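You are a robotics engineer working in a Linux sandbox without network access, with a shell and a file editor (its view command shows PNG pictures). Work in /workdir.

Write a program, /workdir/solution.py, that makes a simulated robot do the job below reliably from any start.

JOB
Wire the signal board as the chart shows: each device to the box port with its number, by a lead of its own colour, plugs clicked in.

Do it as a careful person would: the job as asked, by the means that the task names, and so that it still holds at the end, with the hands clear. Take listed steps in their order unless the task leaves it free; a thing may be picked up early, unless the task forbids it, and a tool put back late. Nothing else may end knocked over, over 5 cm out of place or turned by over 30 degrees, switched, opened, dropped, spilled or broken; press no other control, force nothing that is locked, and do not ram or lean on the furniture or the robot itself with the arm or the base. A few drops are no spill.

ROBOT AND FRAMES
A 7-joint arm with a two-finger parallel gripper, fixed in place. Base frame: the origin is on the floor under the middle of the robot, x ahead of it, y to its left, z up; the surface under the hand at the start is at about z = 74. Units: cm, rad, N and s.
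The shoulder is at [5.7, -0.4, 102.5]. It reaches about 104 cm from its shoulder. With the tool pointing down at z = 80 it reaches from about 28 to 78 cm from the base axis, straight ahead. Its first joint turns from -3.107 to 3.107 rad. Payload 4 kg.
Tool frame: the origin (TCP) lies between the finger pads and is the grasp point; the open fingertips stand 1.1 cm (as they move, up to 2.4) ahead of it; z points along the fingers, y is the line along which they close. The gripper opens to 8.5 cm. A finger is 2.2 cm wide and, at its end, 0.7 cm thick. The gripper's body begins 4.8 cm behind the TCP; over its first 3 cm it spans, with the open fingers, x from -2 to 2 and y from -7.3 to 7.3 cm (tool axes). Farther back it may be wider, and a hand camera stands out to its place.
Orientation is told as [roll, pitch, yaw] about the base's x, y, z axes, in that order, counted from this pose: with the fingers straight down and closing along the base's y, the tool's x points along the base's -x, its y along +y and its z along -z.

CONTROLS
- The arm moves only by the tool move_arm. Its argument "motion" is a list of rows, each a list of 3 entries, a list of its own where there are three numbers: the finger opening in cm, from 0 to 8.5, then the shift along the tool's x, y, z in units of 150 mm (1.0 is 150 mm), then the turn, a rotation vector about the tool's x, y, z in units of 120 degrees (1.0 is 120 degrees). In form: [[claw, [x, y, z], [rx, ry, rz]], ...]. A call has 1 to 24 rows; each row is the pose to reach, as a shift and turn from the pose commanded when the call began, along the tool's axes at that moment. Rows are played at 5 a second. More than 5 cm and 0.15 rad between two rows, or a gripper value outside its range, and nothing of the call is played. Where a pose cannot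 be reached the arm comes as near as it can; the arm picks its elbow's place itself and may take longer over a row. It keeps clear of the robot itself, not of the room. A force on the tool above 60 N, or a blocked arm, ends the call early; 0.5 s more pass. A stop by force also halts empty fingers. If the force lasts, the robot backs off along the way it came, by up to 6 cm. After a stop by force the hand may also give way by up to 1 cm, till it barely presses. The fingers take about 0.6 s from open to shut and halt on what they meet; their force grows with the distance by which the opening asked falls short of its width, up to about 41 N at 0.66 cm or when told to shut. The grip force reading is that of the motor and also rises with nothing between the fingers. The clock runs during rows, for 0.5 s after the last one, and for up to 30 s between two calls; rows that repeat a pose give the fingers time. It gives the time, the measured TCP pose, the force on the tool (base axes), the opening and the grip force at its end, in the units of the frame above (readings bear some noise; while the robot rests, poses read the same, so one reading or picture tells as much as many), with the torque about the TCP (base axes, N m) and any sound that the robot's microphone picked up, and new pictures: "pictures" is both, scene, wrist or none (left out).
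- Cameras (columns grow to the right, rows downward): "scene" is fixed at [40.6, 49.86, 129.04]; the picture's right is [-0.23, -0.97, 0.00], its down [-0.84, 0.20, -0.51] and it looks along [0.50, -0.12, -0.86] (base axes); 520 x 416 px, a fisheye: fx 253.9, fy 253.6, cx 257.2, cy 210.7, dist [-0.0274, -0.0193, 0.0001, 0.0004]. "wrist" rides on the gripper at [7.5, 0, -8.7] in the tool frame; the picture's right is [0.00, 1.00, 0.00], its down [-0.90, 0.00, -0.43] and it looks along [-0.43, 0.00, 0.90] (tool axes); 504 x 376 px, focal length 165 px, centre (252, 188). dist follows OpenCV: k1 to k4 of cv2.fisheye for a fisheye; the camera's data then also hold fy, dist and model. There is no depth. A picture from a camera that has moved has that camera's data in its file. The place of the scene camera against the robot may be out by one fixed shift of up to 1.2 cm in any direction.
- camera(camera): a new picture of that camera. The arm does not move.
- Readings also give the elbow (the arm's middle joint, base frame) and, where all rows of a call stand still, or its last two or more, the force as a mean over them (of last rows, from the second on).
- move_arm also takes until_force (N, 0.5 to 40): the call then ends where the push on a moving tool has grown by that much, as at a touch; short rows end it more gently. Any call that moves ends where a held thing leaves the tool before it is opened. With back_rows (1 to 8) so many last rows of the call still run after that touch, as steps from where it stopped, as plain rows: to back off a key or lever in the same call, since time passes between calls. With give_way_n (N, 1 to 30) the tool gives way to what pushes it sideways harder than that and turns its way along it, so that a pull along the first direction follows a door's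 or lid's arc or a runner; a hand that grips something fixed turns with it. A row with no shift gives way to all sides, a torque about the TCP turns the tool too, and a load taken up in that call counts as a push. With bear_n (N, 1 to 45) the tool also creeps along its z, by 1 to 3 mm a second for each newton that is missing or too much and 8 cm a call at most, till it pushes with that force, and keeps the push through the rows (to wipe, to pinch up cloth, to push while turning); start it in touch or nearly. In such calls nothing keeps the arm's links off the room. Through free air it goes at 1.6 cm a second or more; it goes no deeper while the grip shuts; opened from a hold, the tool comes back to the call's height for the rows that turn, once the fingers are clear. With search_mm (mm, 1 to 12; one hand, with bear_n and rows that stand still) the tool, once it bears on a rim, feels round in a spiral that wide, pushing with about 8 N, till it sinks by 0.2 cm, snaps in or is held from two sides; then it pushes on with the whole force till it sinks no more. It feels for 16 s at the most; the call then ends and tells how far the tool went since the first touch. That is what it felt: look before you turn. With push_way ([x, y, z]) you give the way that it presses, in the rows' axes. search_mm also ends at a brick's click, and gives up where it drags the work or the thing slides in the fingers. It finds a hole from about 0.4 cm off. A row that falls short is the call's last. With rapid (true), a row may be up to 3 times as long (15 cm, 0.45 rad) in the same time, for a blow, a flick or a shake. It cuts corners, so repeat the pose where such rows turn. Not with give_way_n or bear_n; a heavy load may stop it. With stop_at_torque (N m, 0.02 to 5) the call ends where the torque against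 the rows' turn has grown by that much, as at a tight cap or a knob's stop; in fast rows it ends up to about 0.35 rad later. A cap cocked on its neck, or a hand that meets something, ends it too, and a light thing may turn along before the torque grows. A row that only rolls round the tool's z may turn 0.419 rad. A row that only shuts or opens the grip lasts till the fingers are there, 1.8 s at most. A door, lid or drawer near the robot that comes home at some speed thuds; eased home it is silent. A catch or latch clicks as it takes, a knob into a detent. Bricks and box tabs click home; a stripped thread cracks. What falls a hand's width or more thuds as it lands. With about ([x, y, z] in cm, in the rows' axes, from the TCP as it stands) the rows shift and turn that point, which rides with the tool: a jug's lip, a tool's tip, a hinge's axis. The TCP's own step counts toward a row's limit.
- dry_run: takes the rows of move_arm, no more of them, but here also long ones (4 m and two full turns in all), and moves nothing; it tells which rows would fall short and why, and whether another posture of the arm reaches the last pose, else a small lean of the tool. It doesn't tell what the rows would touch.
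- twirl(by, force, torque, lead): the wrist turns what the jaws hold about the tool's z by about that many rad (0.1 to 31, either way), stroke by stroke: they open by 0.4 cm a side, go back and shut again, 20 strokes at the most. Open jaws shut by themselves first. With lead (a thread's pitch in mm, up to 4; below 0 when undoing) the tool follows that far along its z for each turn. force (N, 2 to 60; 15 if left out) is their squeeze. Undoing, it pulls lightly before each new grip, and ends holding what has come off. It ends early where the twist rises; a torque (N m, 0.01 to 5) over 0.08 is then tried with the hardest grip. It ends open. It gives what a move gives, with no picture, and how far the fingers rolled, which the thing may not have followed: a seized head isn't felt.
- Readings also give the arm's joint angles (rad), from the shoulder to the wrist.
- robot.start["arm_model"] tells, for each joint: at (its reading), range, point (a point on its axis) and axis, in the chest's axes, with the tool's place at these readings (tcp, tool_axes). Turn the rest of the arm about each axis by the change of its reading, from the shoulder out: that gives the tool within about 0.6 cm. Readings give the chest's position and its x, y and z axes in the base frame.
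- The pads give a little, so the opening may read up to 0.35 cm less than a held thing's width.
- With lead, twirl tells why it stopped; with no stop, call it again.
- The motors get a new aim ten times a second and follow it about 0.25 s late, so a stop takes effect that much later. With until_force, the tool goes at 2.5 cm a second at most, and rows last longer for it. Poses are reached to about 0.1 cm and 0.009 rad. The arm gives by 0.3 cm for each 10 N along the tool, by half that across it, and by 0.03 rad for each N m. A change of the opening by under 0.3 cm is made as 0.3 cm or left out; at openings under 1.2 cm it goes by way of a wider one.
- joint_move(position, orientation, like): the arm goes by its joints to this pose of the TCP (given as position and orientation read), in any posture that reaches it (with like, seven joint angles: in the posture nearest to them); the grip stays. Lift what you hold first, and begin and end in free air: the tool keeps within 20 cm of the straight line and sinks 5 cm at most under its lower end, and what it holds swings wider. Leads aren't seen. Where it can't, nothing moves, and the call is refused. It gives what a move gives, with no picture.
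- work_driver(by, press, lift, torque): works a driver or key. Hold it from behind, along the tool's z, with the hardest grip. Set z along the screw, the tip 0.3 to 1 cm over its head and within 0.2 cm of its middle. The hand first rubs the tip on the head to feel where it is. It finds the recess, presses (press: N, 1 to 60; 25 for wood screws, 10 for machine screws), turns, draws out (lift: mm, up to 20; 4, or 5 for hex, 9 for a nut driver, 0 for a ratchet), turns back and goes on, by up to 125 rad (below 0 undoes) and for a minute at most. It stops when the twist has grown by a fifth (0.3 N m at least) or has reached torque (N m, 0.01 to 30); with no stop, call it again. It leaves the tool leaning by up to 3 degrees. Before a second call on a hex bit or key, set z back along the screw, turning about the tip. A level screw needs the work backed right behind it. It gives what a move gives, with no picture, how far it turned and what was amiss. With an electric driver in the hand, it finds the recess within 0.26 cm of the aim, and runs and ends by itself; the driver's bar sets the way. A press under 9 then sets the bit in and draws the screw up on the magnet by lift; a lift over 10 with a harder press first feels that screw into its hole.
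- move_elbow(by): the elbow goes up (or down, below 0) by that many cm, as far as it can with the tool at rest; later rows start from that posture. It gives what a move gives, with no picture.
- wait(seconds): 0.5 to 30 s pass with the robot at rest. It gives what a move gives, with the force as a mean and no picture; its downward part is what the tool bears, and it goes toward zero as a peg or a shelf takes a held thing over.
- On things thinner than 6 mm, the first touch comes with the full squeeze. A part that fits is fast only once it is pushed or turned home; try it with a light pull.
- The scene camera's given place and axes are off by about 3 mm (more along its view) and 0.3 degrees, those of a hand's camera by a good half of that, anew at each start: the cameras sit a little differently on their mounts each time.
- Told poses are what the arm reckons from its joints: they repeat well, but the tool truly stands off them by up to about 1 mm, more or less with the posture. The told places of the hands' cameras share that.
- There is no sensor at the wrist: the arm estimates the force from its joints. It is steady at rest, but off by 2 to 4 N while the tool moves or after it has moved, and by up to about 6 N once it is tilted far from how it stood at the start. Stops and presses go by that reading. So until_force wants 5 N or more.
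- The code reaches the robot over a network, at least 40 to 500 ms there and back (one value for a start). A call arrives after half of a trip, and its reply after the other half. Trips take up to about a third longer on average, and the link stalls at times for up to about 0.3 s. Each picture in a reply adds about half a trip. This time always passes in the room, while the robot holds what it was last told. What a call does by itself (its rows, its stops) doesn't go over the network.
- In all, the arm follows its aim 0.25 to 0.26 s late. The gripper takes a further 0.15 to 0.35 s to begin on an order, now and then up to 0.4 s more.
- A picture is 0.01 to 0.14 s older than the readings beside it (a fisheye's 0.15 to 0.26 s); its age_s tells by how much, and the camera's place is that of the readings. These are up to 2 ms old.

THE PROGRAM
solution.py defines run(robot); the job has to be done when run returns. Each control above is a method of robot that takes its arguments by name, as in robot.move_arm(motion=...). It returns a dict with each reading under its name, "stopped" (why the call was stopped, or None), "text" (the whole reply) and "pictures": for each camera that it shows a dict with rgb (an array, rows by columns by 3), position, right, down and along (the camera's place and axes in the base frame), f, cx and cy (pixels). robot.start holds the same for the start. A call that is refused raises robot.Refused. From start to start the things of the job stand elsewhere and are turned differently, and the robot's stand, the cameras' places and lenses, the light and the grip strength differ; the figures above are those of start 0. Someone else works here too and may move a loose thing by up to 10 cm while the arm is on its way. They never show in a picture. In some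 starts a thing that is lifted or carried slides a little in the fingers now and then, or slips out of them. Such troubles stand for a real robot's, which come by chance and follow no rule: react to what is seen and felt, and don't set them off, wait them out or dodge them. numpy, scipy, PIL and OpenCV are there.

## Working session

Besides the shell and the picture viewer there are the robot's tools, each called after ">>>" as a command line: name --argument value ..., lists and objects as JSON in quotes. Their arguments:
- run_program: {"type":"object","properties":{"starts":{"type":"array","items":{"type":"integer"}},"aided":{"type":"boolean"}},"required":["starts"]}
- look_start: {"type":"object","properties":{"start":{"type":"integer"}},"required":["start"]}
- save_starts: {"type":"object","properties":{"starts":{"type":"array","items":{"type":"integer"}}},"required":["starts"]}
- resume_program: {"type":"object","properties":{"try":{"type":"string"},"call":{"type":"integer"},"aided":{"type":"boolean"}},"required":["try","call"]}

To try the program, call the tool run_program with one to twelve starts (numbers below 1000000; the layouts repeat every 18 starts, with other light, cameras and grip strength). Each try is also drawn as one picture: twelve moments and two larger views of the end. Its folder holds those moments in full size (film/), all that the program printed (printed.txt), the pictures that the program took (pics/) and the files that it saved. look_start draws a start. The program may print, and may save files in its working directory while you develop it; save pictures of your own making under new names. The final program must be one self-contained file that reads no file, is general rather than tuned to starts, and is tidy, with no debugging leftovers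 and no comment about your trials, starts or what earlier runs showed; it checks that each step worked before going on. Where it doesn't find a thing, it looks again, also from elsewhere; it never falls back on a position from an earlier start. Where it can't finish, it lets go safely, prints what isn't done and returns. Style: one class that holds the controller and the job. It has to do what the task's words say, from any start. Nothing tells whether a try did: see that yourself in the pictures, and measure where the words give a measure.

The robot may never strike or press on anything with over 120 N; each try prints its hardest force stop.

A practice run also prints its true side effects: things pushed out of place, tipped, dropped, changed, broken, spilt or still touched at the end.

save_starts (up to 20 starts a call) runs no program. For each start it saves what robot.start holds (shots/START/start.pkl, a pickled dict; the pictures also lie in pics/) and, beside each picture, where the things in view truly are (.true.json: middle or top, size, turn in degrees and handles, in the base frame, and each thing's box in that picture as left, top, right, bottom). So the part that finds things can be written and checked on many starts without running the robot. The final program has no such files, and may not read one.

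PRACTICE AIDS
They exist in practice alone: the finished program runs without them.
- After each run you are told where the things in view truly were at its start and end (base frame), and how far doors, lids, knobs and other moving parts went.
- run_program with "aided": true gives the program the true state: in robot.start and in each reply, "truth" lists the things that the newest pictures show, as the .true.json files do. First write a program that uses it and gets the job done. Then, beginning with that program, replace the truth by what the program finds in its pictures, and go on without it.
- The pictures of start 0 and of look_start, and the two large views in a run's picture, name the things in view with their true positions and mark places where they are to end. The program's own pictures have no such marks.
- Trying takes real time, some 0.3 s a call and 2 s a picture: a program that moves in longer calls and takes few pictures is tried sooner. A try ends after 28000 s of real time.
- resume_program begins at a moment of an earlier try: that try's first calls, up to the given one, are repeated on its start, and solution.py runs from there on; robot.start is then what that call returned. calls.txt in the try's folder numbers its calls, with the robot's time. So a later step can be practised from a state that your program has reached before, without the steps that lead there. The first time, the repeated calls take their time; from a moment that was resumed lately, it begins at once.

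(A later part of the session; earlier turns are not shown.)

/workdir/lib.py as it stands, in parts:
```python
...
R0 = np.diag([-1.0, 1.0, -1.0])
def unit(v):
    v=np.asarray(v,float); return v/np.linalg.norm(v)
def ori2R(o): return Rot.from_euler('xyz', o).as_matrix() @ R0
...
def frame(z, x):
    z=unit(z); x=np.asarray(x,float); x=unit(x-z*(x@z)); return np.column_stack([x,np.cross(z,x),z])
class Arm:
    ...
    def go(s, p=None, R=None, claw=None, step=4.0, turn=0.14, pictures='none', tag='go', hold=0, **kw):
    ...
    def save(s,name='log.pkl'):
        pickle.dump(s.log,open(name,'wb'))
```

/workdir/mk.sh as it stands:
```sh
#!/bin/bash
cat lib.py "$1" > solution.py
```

View /workdir/runs/002_start0/film.png

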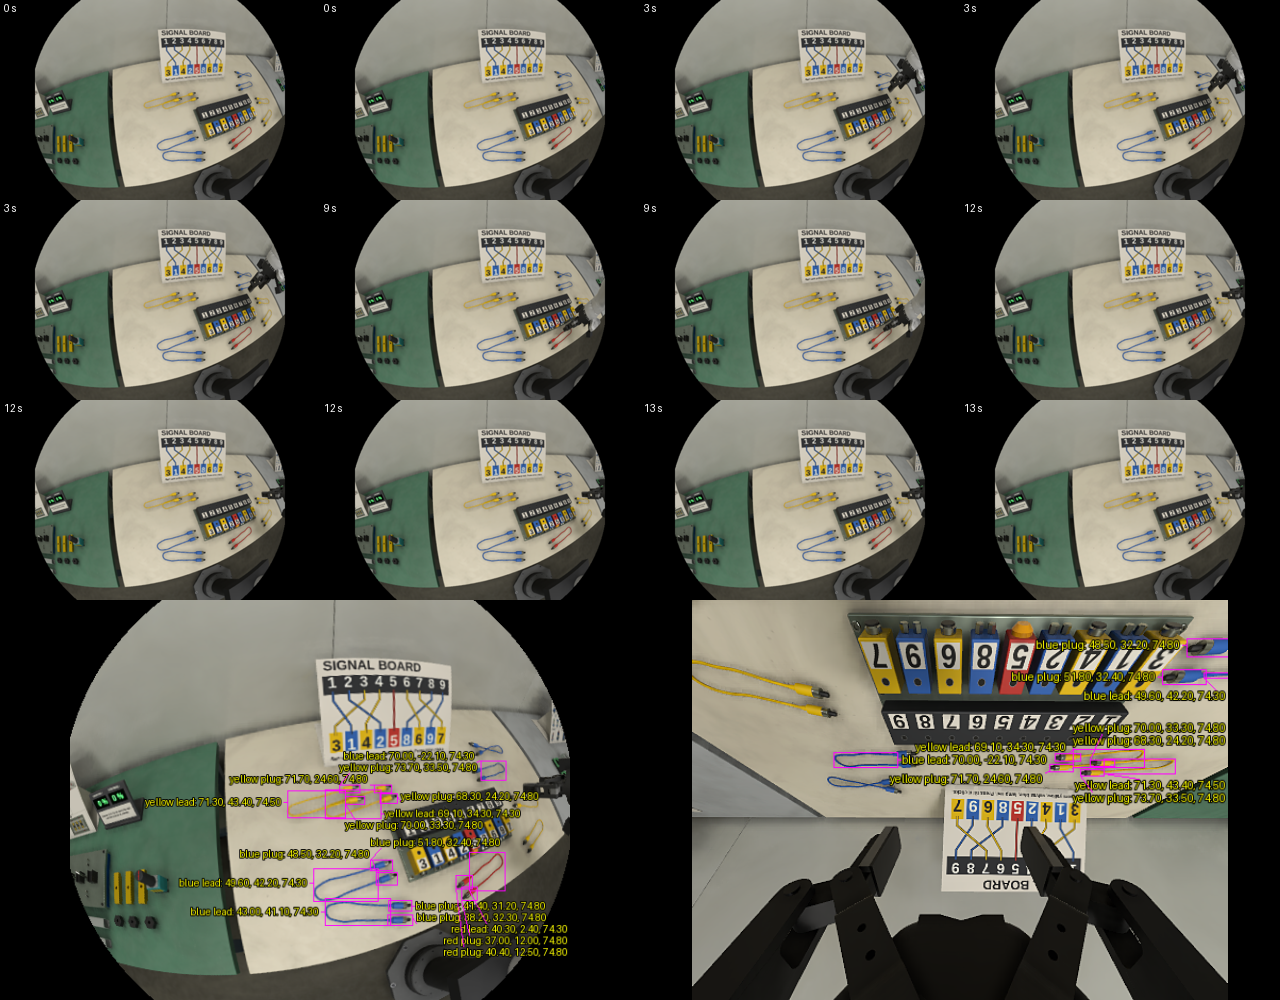

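View /workdir/v/v2.png

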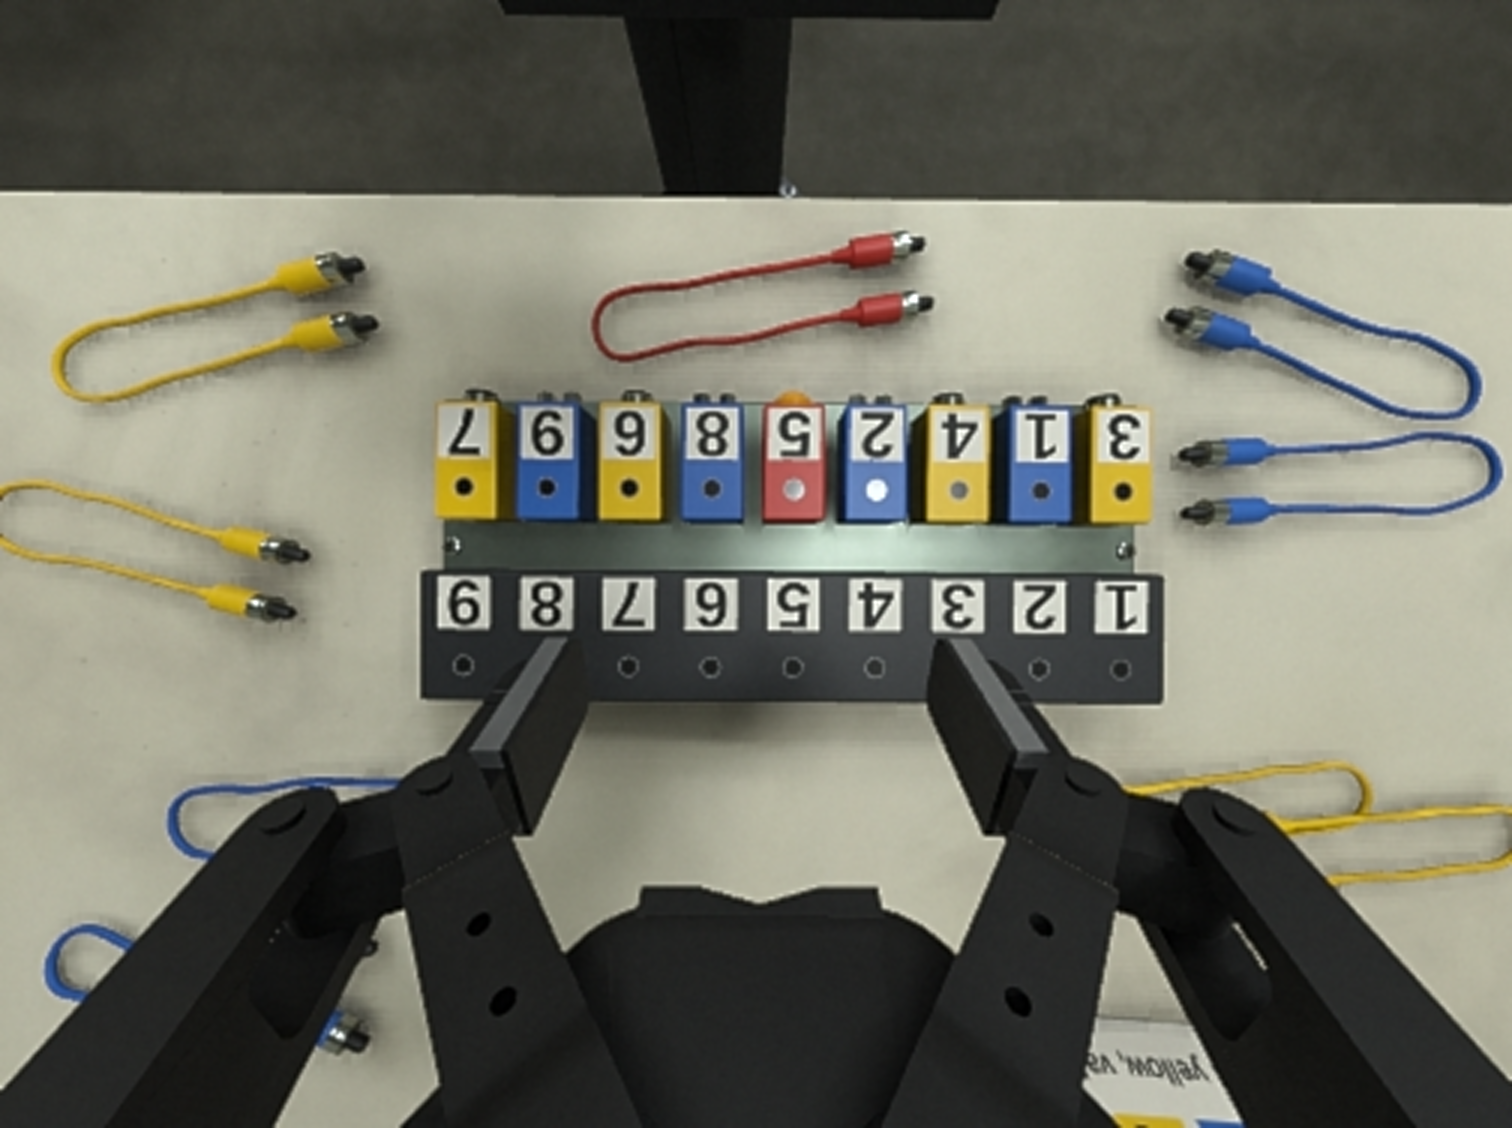

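View /workdir/v/v3.png

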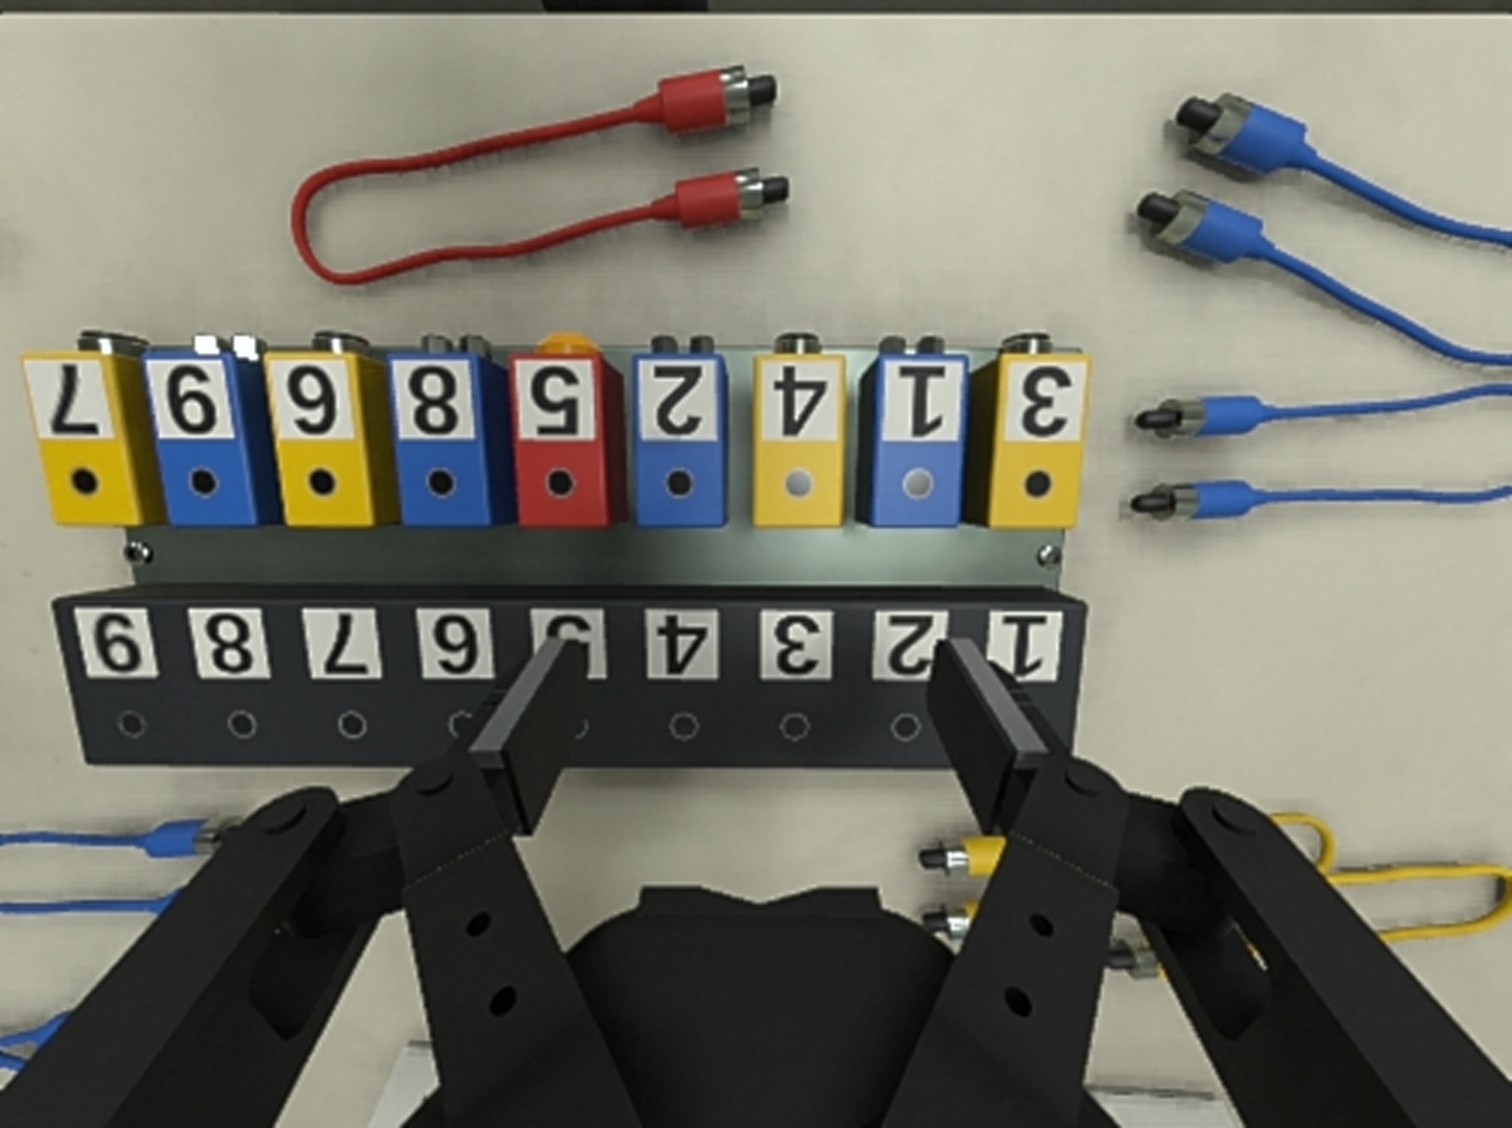

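View /workdir/v/v6.png

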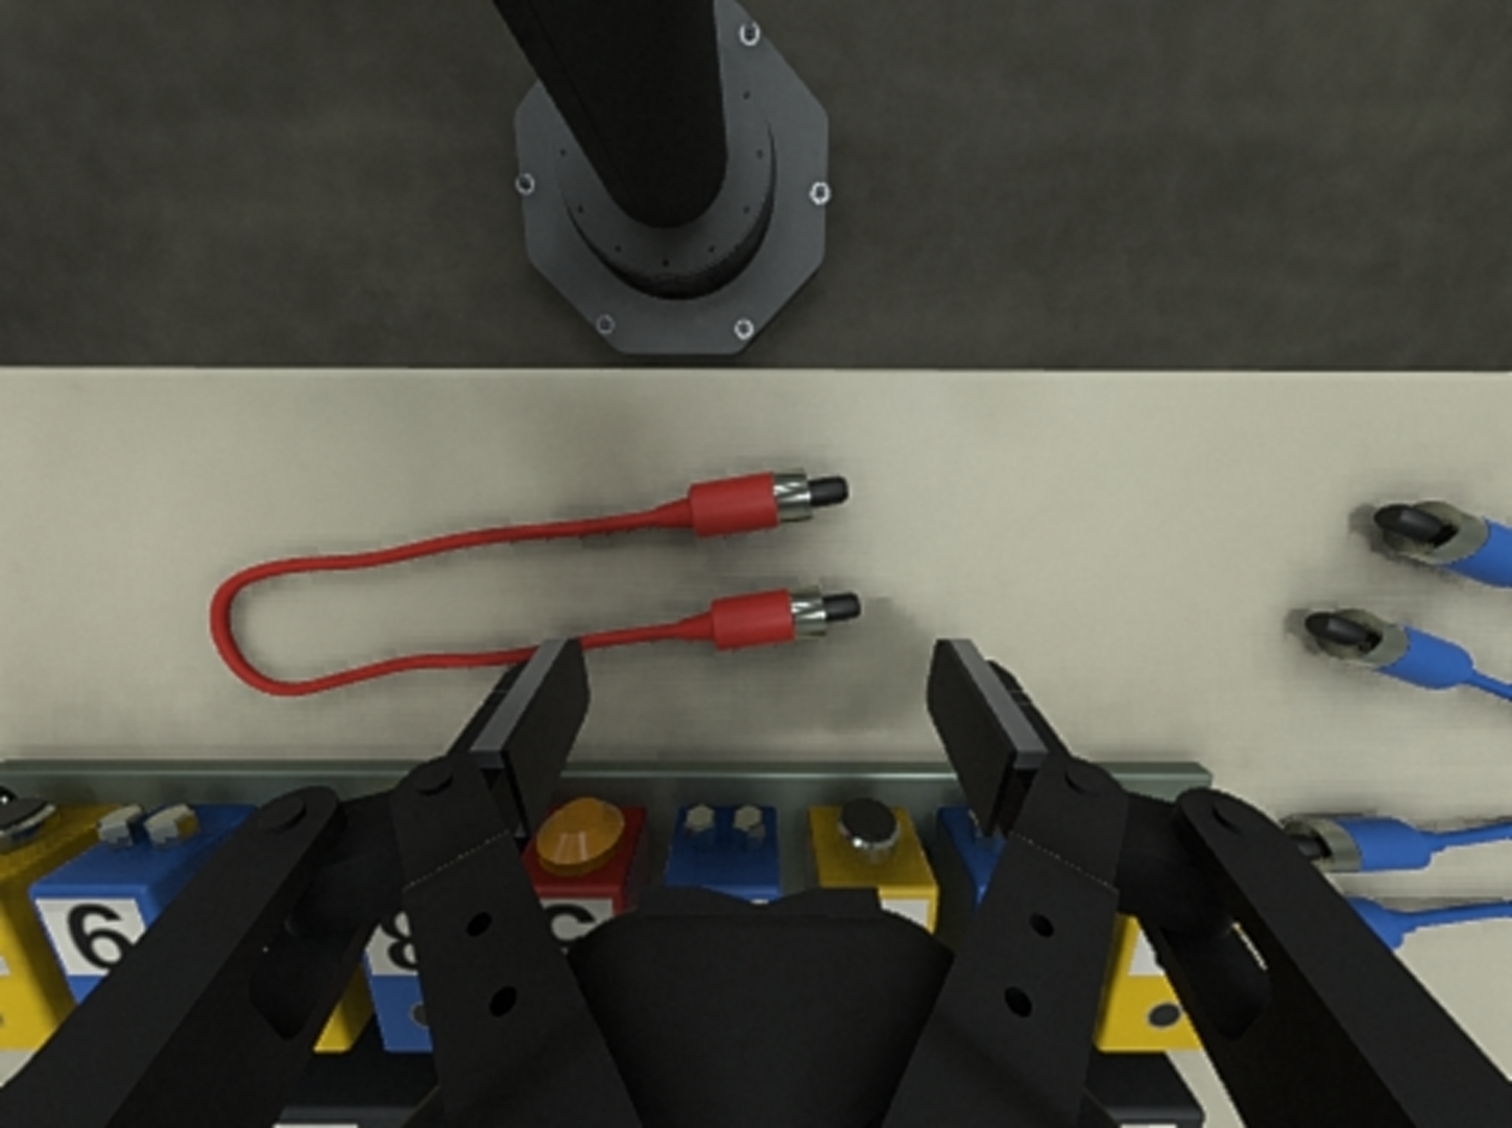

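View /workdir/v/v5.png

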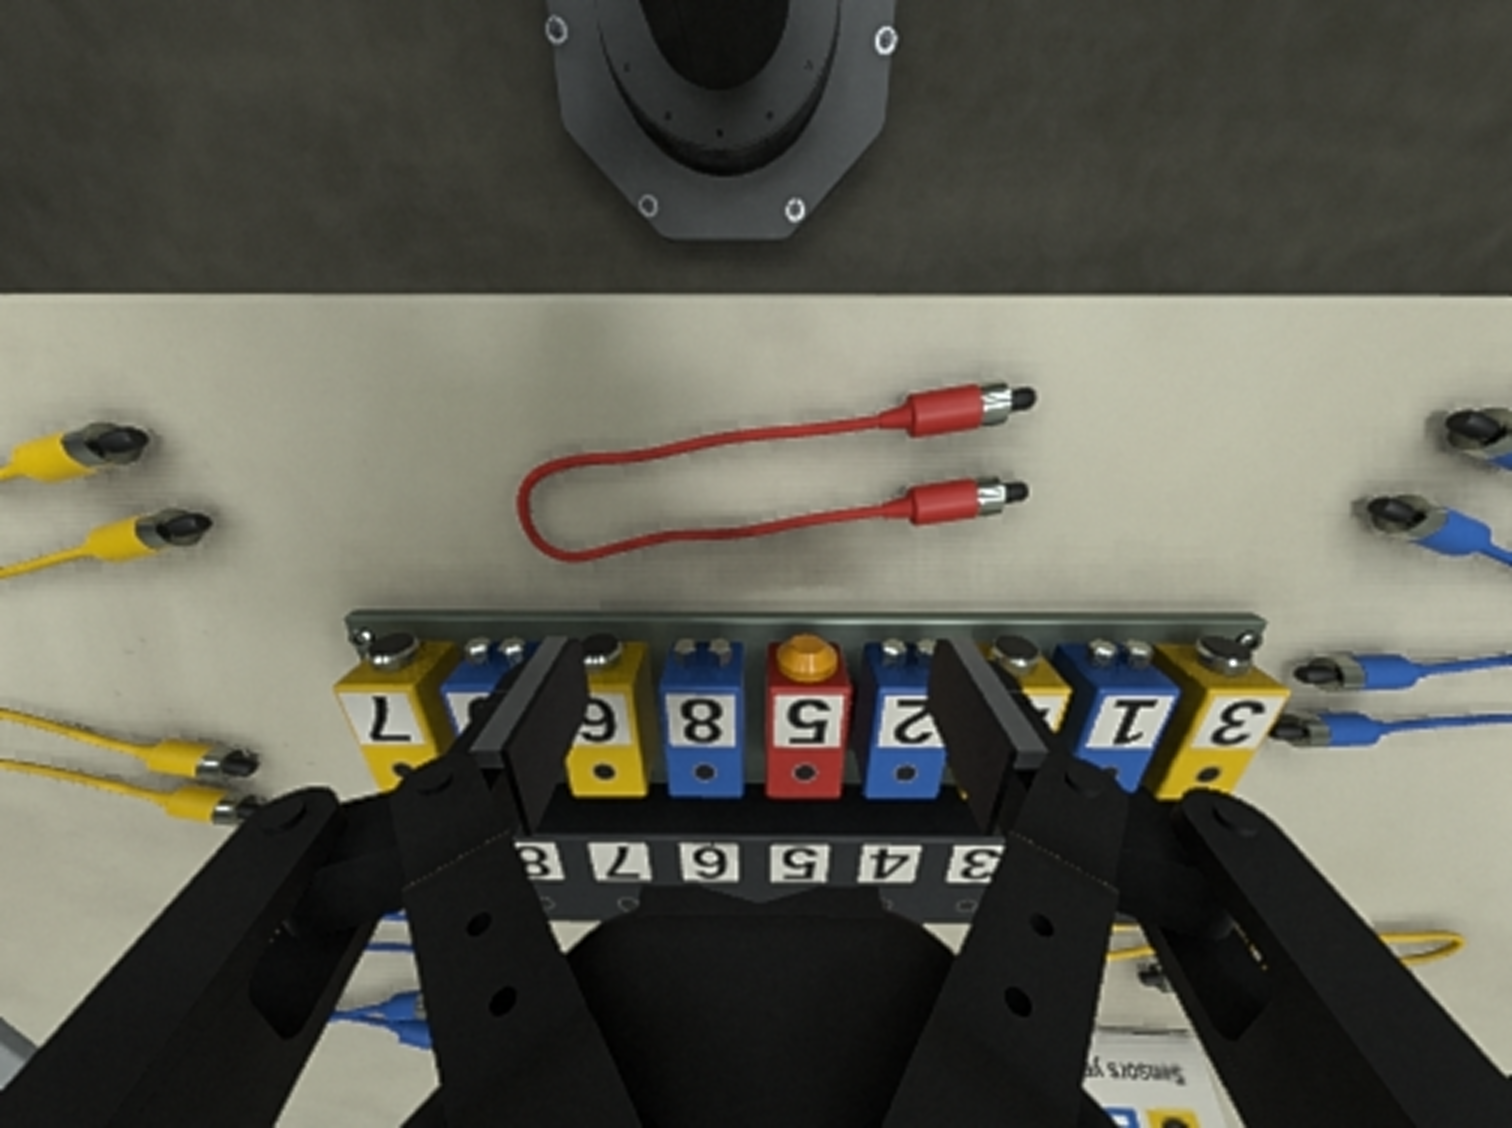

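```bash
cd /workdir; cat > geo.py <<'E'
import numpy as np
def ray(c,u,v):
    d=np.array(c['along'])+np.array(c['right'])*(u-c['cx'])/c['f']+np.array(c['down'])*(v-c['cy'])/c['f']
    return np.array(c['position']),d/np.linalg.norm(d)
def tri(rs):
    A=np.zeros((3,3));b=np.zeros(3)
    for o,d in rs:
        M=np.eye(3)-np.outer(d,d);A+=M;b+=M@o
    p=np.linalg.solve(A,b)
    return p,[round(float(np.linalg.norm(np.cross(p-o,d))),2) for o,d in rs]
def onz(c,u,v,z):
    o,d=ray(c,u,v);return o+d*(z-o[2])/d[2]
E
python3 - <<'E'
import pickle,numpy as np
from geo import *
np.set_printoptions(precision=2,suppress=True)
L=dict(pickle.load(open('runs/002_start0/log.pkl','rb')))
C={k:v['pictures']['wrist'] for k,v in L.items()}
r=lambda k,u,v: ray(C[k],(u+.5)/3,(v+.5)/3)
T=lambda n,**k: print(n,*tri([r(a,*b) for a,b in k.items()]))
T('dev5',v2=(793,488),v3=(560,482),v5=(805,772))
T('dev3',v2=(1123,491),v3=(1038,483),v5=(1208,773))
T('dev7',v2=(464,486),v3=(85,481),v5=(402,771))
T('port9',v2=(463,664),v3=(132,723))
T('port3',v2=(957,667),v3=(795,726),v5=(966,905))
T('port7',v2=(629,665),v3=(352,724),v5=(628,904))
T('box corner',v2=(421,697),v3=(86,763))
T('box corner f',v2=(421,572),v3=(54,599))
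T('box corner f1',v2=(1163,577),v3=(1087,604))
T('dev7 corner',v2=(436,518),v3=(54,523))
T('dev7 corner',v2=(436,402),v3=(22,353),v5=(335,686))
T('dev7 corner',v2=(498,402),v3=(112,353))
T('screw',v2=(453,545),v3=(139,551))
T('screw',v2=(1125,550),v3=(1049,554))
T('plate',v5=(1260,615),v6=(1200,764))
T('lamp',v5=(806,640),v3=(566,333),v6=(588,800))
for n,(u,v) in dict(tip=(860,606),pin0=(824,608),nut0=(792,614),body0=(712,624),cone0=(675,630),b1=(750,594),b2=(753,646),p1=(840,594),p2=(842,621)).items():
    print(n,onz(C['v6'],(u+.5)/3,(v+.5)/3,74.8))
print('edge',onz(C['v6'],250,369/3,74),onz(C['v2'],20,192/3,74),onz(C['v2'],480,204/3,74))
for n,(u,v) in dict(a=(748,440),b=(839,440),c=(760,360),d=(836,360),h1=(783,483),h2=(813,483)).items(): print(n,onz(C['v3'],(u+.5)/3,(v+.5)/3,79.0))
for k in C:
    c=C[k];l=L[k]
    from lib import ori2R
    R=ori2R(l['orientation']);print(R.T@(c['position']-np.array(l['position'])),R.T@c['along'],R.T@c['right'],c['age_s'])
E
```

```text
dev5 [51.25  6.94 77.86] [0.05, 0.03, 0.02]
dev3 [51.31 23.72 77.82] [0.03, 0.03, 0.01]
dev7 [51.2  -9.79 77.89] [0.02, 0.03, 0.04]
port9 [60.25 -9.84 77.84] [0.01, 0.01]
port3 [60.33 15.29 77.86] [0.03, 0.04, 0.01]
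port7 [60.25 -1.4  77.92] [0.01, 0.01, 0.01]
box corner [ 61.94 -12.03  77.77] [0.0, 0.0]
box corner f [ 55.54 -12.16  77.58] [0.03, 0.03]
box corner f1 [55.71 26.13 77.42] [0.03, 0.03]
dev7 corner [ 52.75 -11.28  77.77] [0.07, 0.07]
dev7 corner [ 46.91 -11.23  77.74] [0.04, 0.03, 0.04]
dev7 corner [46.9  -8.13 77.75] [0.01, 0.01]
screw [ 54.08 -12.23  74.76] [0.02, 0.02]
screw [54.24 26.34 74.44] [0.01, 0.01]
plate [45.59 26.3  74.54] [0.08, 0.08]
lamp [45.8   6.94 76.02] [0.13, 0.14, 0.21]
tip [40.08 15.01 74.8 ]
pin0 [40.14 13.97 74.8 ]
nut0 [40.32 13.06 74.8 ]
body0 [40.63 10.74 74.8 ]
cone0 [40.81  9.66 74.8 ]
b1 [39.72 11.85 74.8 ]
b2 [41.32 11.93 74.8 ]
p1 [39.72 14.42 74.8 ]
p2 [40.54 14.51 74.8 ]
edge [33.58 11.84 74.  ] [ 33.61 -35.54  74.  ] [33.91 44.92 74.  ]
a [49.93 13.6  79.  ]
b [49.93 16.55 79.  ]
c [47.46 13.99 79.  ]
d [47.46 16.39 79.  ]
h1 [51.3  14.74 79.  ]
h2 [51.3  15.73 79.  ]
[ 7.45 -0.06 -8.6 ] [-0.43  0.    0.9 ] [0. 1. 0.] 0.026
[ 7.45 -0.07 -8.65] [-0.43  0.    0.9 ] [-0.  1. -0.] 0.04
[ 7.41 -0.06 -8.68] [-0.43 -0.    0.9 ] [0. 1. 0.] 0.023
[ 7.44 -0.07 -8.66] [-0.43 -0.    0.9 ] [0. 1. 0.] 0.031
[ 7.43 -0.05 -8.63] [-0.43 -0.    0.9 ] [0. 1. 0.] 0.039
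[ 7.39 -0.09 -8.64] [-0.43 -0.    0.9 ] [-0.  1.  0.] 0.026
[ 7.52 -0.08 -8.64] [-0.43 -0.    0.9 ] [0. 1. 0.] 0.035
```

```bash
cd /workdir; cat >> lib.py <<'E'
UP=np.array([0,0,1.0])
def pickR(a,th):
    a=unit([a[0],a[1],0]); return frame(a*np.sin(th)-UP*np.cos(th), a*np.cos(th)+UP*np.sin(th))
def insR(h,phi):
    h=unit([h[0],h[1],0]); return frame(-h*np.sin(phi)-UP*np.cos(phi), h*np.cos(phi)-UP*np.sin(phi))
def gpoint(th,depth=0.62):
    return np.array([-1.1+depth/(2*np.sin(th)),0,2.4-depth/(2*np.cos(th))])
E
cat > e2.py <<'E'
def run(robot):
    a=Arm(robot)
    th=np.radians(52)
    tip=np.array([40.08,15.05,74.8]); ax=unit([-0.13,0.99,0])
    g=tip-ax*3.25
    R=pickR(ax,th); G=gpoint(th)
    a.go([42,0,95],pickR(ax,0),claw=3.0)
    a.go(g-R@G+UP*5,R,pictures='both',tag='pre',hold=2); print(a.last['text'])
    a.go(g-R@G,R,pictures='both',tag='at',step=1.5,hold=2)
    a.go(claw=0,hold=4,pictures='both',tag='shut')
    a.go(a.p+UP*10,pictures='both',tag='lift',hold=2)
    tipT=G+3.25*np.array([np.cos(th),0,np.sin(th)])
    S=np.array([60.27,6.93,77.85])
    Ri=insR([0,1,0],np.pi/2-th)
    a.go(S+UP*6-Ri@tipT,Ri,pictures='both',tag='over',hold=2); print(a.last['text'])
    a.go(S+UP*0.7-Ri@tipT,Ri,pictures='both',tag='near',hold=2,step=2)
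    a.go(S-UP*1.8-Ri@tipT,Ri,pictures='both',tag='push',step=0.2,until_force=25); print(a.last['text'])
    a.go(claw=2.8,hold=4,pictures='both',tag='open'); print(a.last['text'])
    a.go(a.p-Ri[:,2]*8,pictures='both',tag='back',hold=2)
    a.go([58,5,95],Rot.from_euler('z',-1.57).as_matrix()@R0,pictures='both',tag='look',hold=2)
    a.save()
E
./mk.sh e2.py
cat > sheet.py <<'E'
import sys,pickle,cv2,numpy as np,glob
d=sorted(glob.glob('runs/*'+sys.argv[1]+'*'))[-1] if sys.argv[1]!='last' else sorted(glob.glob('runs/*'))[-1]
L=pickle.load(open(d+'/log.pkl','rb'))
cams=sys.argv[2].split(',');s=float(sys.argv[3]);cols=int(sys.argv[4]);tags=sys.argv[5:]
ims=[]
for t,l in L:
    if tags and t not in tags: continue
    for c in cams:
        if c in l['pictures']:
            im=cv2.resize(l['pictures'][c]['rgb'][:,:,::-1],None,fx=s,fy=s,interpolation=cv2.INTER_CUBIC)
            im=cv2.copyMakeBorder(im,0,int(416*s)-im.shape[0] if len(cams)>1 else 0,0,int(520*s)-im.shape[1] if len(cams)>1 else 0,cv2.BORDER_CONSTANT)
            cv2.putText(im,t,(5,20),0,0.7,(255,0,255),2);ims.append(im)
while len(ims)%cols: ims.append(ims[0]*0)
cv2.imwrite('v/s.png',np.vstack([np.hstack(ims[i:i+cols]) for i in range(0,len(ims),cols)]))
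E
```

```text
(no output)
```

>>> run_program --starts '[0]'

```text
start 0: the program crashed; ended at 16 s after 9 calls; force stops 0; side effects: sb red4 lead b is still touched; picture: runs/003_start0/film.png
truly, at the start (base frame, cm): yellow lead middle [69.1, 34.3, 74.3]; yellow plug middle [68.3, 24.2, 74.8], turned 111.0 degrees; yellow plug middle [71.7, 24.6, 74.8], turned 153.0 degrees; blue lead middle [43.0, 41.1, 74.3]; blue plug middle [38.2, 32.3, 74.8], turned 28.0 degrees; blue plug middle [41.4, 31.2, 74.8], turned 133.0 degrees; yellow lead middle [71.3, 43.4, 74.5]; yellow plug middle [70.0, 33.3, 74.8], turned -7.0 degrees; yellow plug middle [73.7, 33.5, 74.8], turned 5.0 degrees; blue lead middle [49.6, 42.2, 74.3]; blue plug middle [48.5, 32.2, 74.8], turned 50.0 degrees; blue plug middle [51.8, 32.4, 74.8], turned 155.0 degrees; red lead middle [40.3, 2.4, 74.3]; red plug middle [37.0, 12.0, 74.8], turned -144.0 degrees; red plug middle [40.4, 12.5, 74.8], turned -17.0 degrees; blue lead middle [70.0, -22.1, 74.3]
truly, at the end (base frame, cm): yellow lead middle [69.1, 34.3, 74.3]; yellow plug middle [68.3, 24.2, 74.8], turned 111.0 degrees; yellow plug middle [71.7, 24.6, 74.8], turned 153.0 degrees; blue lead middle [43.0, 41.1, 74.3]; blue plug middle [38.2, 32.3, 74.8], turned 28.0 degrees; blue plug middle [41.4, 31.2, 74.8], turned 133.0 degrees; yellow lead middle [71.3, 43.4, 74.5]; yellow plug middle [70.0, 33.3, 74.8], turned -7.0 degrees; yellow plug middle [73.7, 33.5, 74.8], turned 5.0 degrees; blue lead middle [49.6, 42.2, 74.3]; blue plug middle [48.5, 32.2, 74.8], turned 50.0 degrees; blue plug middle [51.8, 32.4, 74.8], turned 155.0 degrees; red lead middle [40.8, 2.8, 78.8]; red plug middle [36.4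, 12.1, 74.8], turned -167.0 degrees; red plug middle [40.4, 12.2, 84.5], turned 178.0 degrees; blue lead middle [70.0, -22.1, 74.3]
torque: [-0.11, -0.1, -0.08]
grip_width: 3.0
grip_force: 0.0
joint angles: [0.723, 1.293, 2.157, 1.97, -1.049, 2.051, -3.06]
elbow: [37.5, 25.7, 113.5]
out of reach, approached as far as the arm can: row 1 (row 1: joint 6, 7 at its end (1 is at the shoulder); short by 0.9 cm and 0.052 rad)
joints allow a turn about the tool's z of: [0.0, -6.283]
chest position: [0.01, -0.01, 102.49]
chest axes: [[1.0, 0.0, 0.0], [0.0, 1.0, 0.0], [0.0, 0.0, 1.0]]
at: real 5 t 9.0 p [40.7, 10.82, 76.63] o [0.004, 0.909, -1.438] F [0.0, 0.7, 3.0] w 3.0 gf 0.0 stop None
shut: real 7 t 11.3 p [40.69, 10.83, 76.61] o [0.004, 0.909, -1.438] F [-0.1, 0.6, 3.0] w 1.55 gf 40.9 stop None
lift: real 9 t 13.2 p [40.51, 10.7, 86.53] o [0.016, 0.915, -1.431] F [0.3, 0.9, 1.6] w 1.55 gf 40.9 stop None
over: real 11 t 14.1 p [40.5, 10.7, 86.52] o [0.016, 0.915, -1.431] F [0.5, 0.9, 1.6] w 1.55 gf 41.4 stop None
time: 14.1
position: [40.5, 10.7, 86.52]
orientation: [0.016, 0.915, -1.431]
ft_force: [0.5, 0.9, 1.6]
wrist_torque: [-0.12, 0.3, -0.01]
grip_width: 1.55
grip_force: 41.4
joint angles: [0.412, 1.148, 1.283, 2.054, -1.239, 2.051, -3.058]
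elbow: [41.8, 14.63, 119.1]
out of reach, approached as far as the arm can: row 1 (row 1: joint 6, 7 at its end (1 is at the shoulder); short by 1.9 cm and 0.14 rad)
joints allow a turn about the tool's z of: [0.0, -6.283]
chest position: [0.01, -0.01, 102.49]
chest axes: [[1.0, 0.0, 0.0], [0.0, 1.0, 0.0], [0.0, 0.0, 1.0]]
near: real 12 t 15.1 p [40.53, 10.67, 86.47] o [0.01, 0.906, -1.437] F [1.1, -1.0, 2.5] w 1.55 gf 40.8 stop None
Traceback (most recent call last):
  File "solution.py", line 61, in run
    a.go(S-UP*1.8-Ri@tipT,Ri,pictures='both',tag='push',step=0.2,until_force=25); print(a.last['text'])
    ~~~~^^^^^^^^^^^^^^^^^^^^^^^^^^^^^^^^^^^^^^^^^^^^^^^^^^^^^^^^^^^^^^^^^^^^^^^^
  File "solution.py", line 32, in go
    s.last=s.r.move_arm(motion=rows,pictures=pictures if not poses else 'none',**kw)
           ~~~~~~~~~~~~^^^^^^^^^^^^^^^^^^^^^^^^^^^^^^^^^^^^^^^^^^^^^^^^^^^^^^^^^^^^^
Refused: row 1 steps farther than a row can; nothing moved
```

```bash
cd /workdir; cat $(ls -d runs/* | tail -1)/printed.txt; python3 sheet.py last wrist 1.2 3
```

```text
go: real 1 t 4.3 p [41.61, -1.62, 95.6] o [0.005, -0.004, -1.356] F [-0.3, 1.3, 2.1] w 3.0 gf 0.0 stop None
pre: real 3 t 5.1 p [41.29, -0.55, 94.16] o [0.007, 0.085, -1.356] F [-0.1, 1.1, 2.0] w 3.0 gf 0.0 stop None
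time: 5.1
position: [41.29, -0.55, 94.16]
orientation: [0.007, 0.085, -1.356]
ft_force: [-0.1, 1.1, 2.0]
wrist_torque: [-0.11, -0.1, -0.08]
grip_width: 3.0
grip_force: 0.0
joint angles: [0.723, 1.293, 2.157, 1.97, -1.049, 2.051, -3.06]
elbow: [37.5, 25.7, 113.5]
out of reach, approached as far as the arm can: row 1 (row 1: joint 6, 7 at its end (1 is at the shoulder); short by 0.9 cm and 0.052 rad)
joints allow a turn about the tool's z of: [0.0, -6.283]
chest position: [0.01, -0.01, 102.49]
chest axes: [[1.0, 0.0, 0.0], [0.0, 1.0, 0.0], [0.0, 0.0, 1.0]]
at: real 5 t 9.0 p [40.7, 10.82, 76.63] o [0.004, 0.909, -1.438] F [0.0, 0.7, 3.0] w 3.0 gf 0.0 stop None
shut: real 7 t 11.3 p [40.69, 10.83, 76.61] o [0.004, 0.909, -1.438] F [-0.1, 0.6, 3.0] w 1.55 gf 40.9 stop None
lift: real 9 t 13.2 p [40.51, 10.7, 86.53] o [0.016, 0.915, -1.431] F [0.3, 0.9, 1.6] w 1.55 gf 40.9 stop None
over: real 11 t 14.1 p [40.5, 10.7, 86.52] o [0.016, 0.915, -1.431] F [0.5, 0.9, 1.6] w 1.55 gf 41.4 stop None
time: 14.1
position: [40.5, 10.7, 86.52]
orientation: [0.016, 0.915, -1.431]
ft_force: [0.5, 0.9, 1.6]
wrist_torque: [-0.12, 0.3, -0.01]
grip_width: 1.55
grip_force: 41.4
joint angles: [0.412, 1.148, 1.283, 2.054, -1.239, 2.051, -3.058]
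elbow: [41.8, 14.63, 119.1]
out of reach, approached as far as the arm can: row 1 (row 1: joint 6, 7 at its end (1 is at the shoulder); short by 1.9 cm and 0.14 rad)
joints allow a turn about the tool's z of: [0.0, -6.283]
chest position: [0.01, -0.01, 102.49]
chest axes: [[1.0, 0.0, 0.0], [0.0, 1.0, 0.0], [0.0, 0.0, 1.0]]
near: real 12 t 15.1 p [40.53, 10.67, 86.47] o [0.01, 0.906, -1.437] F [1.1, -1.0, 2.5] w 1.55 gf 40.8 stop None
Traceback (most recent call last):
  File "solution.py", line 61, in run
    a.go(S-UP*1.8-Ri@tipT,Ri,pictures='both',tag='push',step=0.2,until_force=25); print(a.last['text'])
    ~~~~^^^^^^^^^^^^^^^^^^^^^^^^^^^^^^^^^^^^^^^^^^^^^^^^^^^^^^^^^^^^^^^^^^^^^^^^
  File "solution.py", line 32, in go
    s.last=s.r.move_arm(motion=rows,pictures=pictures if not poses else 'none',**kw)
           ~~~~~~~~~~~~^^^^^^^^^^^^^^^^^^^^^^^^^^^^^^^^^^^^^^^^^^^^^^^^^^^^^^^^^^^^^
Refused: row 1 steps farther than a row can; nothing movedTraceback (most recent call last):
  File "/workdir/sheet.py", line 3, in <module>
    L=pickle.load(open(d+'/log.pkl','rb'))
                  ~~~~^^^^^^^^^^^^^^^^^^^
FileNotFoundError: [Errno 2] No such file or directory: 'runs/003_start0/log.pkl'
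```

View /workdir/v/s.png

```text
The path /workdir/v/s.png does not exist. Please provide a valid path.
```

```bash
cd /workdir; cat > sheet.py <<'E'
import sys,cv2,numpy as np,glob,os
d=sorted(glob.glob('runs/*'+sys.argv[1]+'*'))[-1] if sys.argv[1]!='last' else sorted(glob.glob('runs/*'))[-1]
s=float(sys.argv[2]);cols=int(sys.argv[3]);tags=sys.argv[4:]
fs=[f for f in sorted(glob.glob(d+'/pics/*.png')) if not tags]
for t in tags: fs+=sorted(glob.glob(d+'/pics/*'+t+'*.png'))
ims=[]
H=416 if any('scene' in f for f in fs) else 376; W=520 if H==416 else 504
for f in fs:
    im=cv2.imread(f); im=cv2.copyMakeBorder(im,0,H-im.shape[0],0,W-im.shape[1],cv2.BORDER_CONSTANT)
    im=cv2.resize(im,None,fx=s,fy=s,interpolation=cv2.INTER_CUBIC)
    cv2.putText(im,os.path.basename(f)[:-4],(5,20),0,0.7,(255,0,255),2);ims.append(im)
while len(ims)%cols: ims.append(ims[0]*0)
cv2.imwrite('v/s.png',np.vstack([np.hstack(ims[i:i+cols]) for i in range(0,len(ims),cols)]))
E
ls runs/003_start0/pics | head -40; python3 sheet.py last 1.6 2 004_ 005_
```

```text
000_scene.json
000_scene.png
000_wrist.json
000_wrist.png
002_scene.json
002_scene.png
002_wrist.json
002_wrist.png
003_scene.json
003_scene.png
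003_wrist.json
003_wrist.png
004_scene.json
004_scene.png
004_wrist.json
004_wrist.png
005_scene.json
005_scene.png
005_wrist.json
005_wrist.png
006_scene.json
006_scene.png
006_wrist.json
006_wrist.png
007_scene.json
007_scene.png
007_wrist.json
007_wrist.png
```

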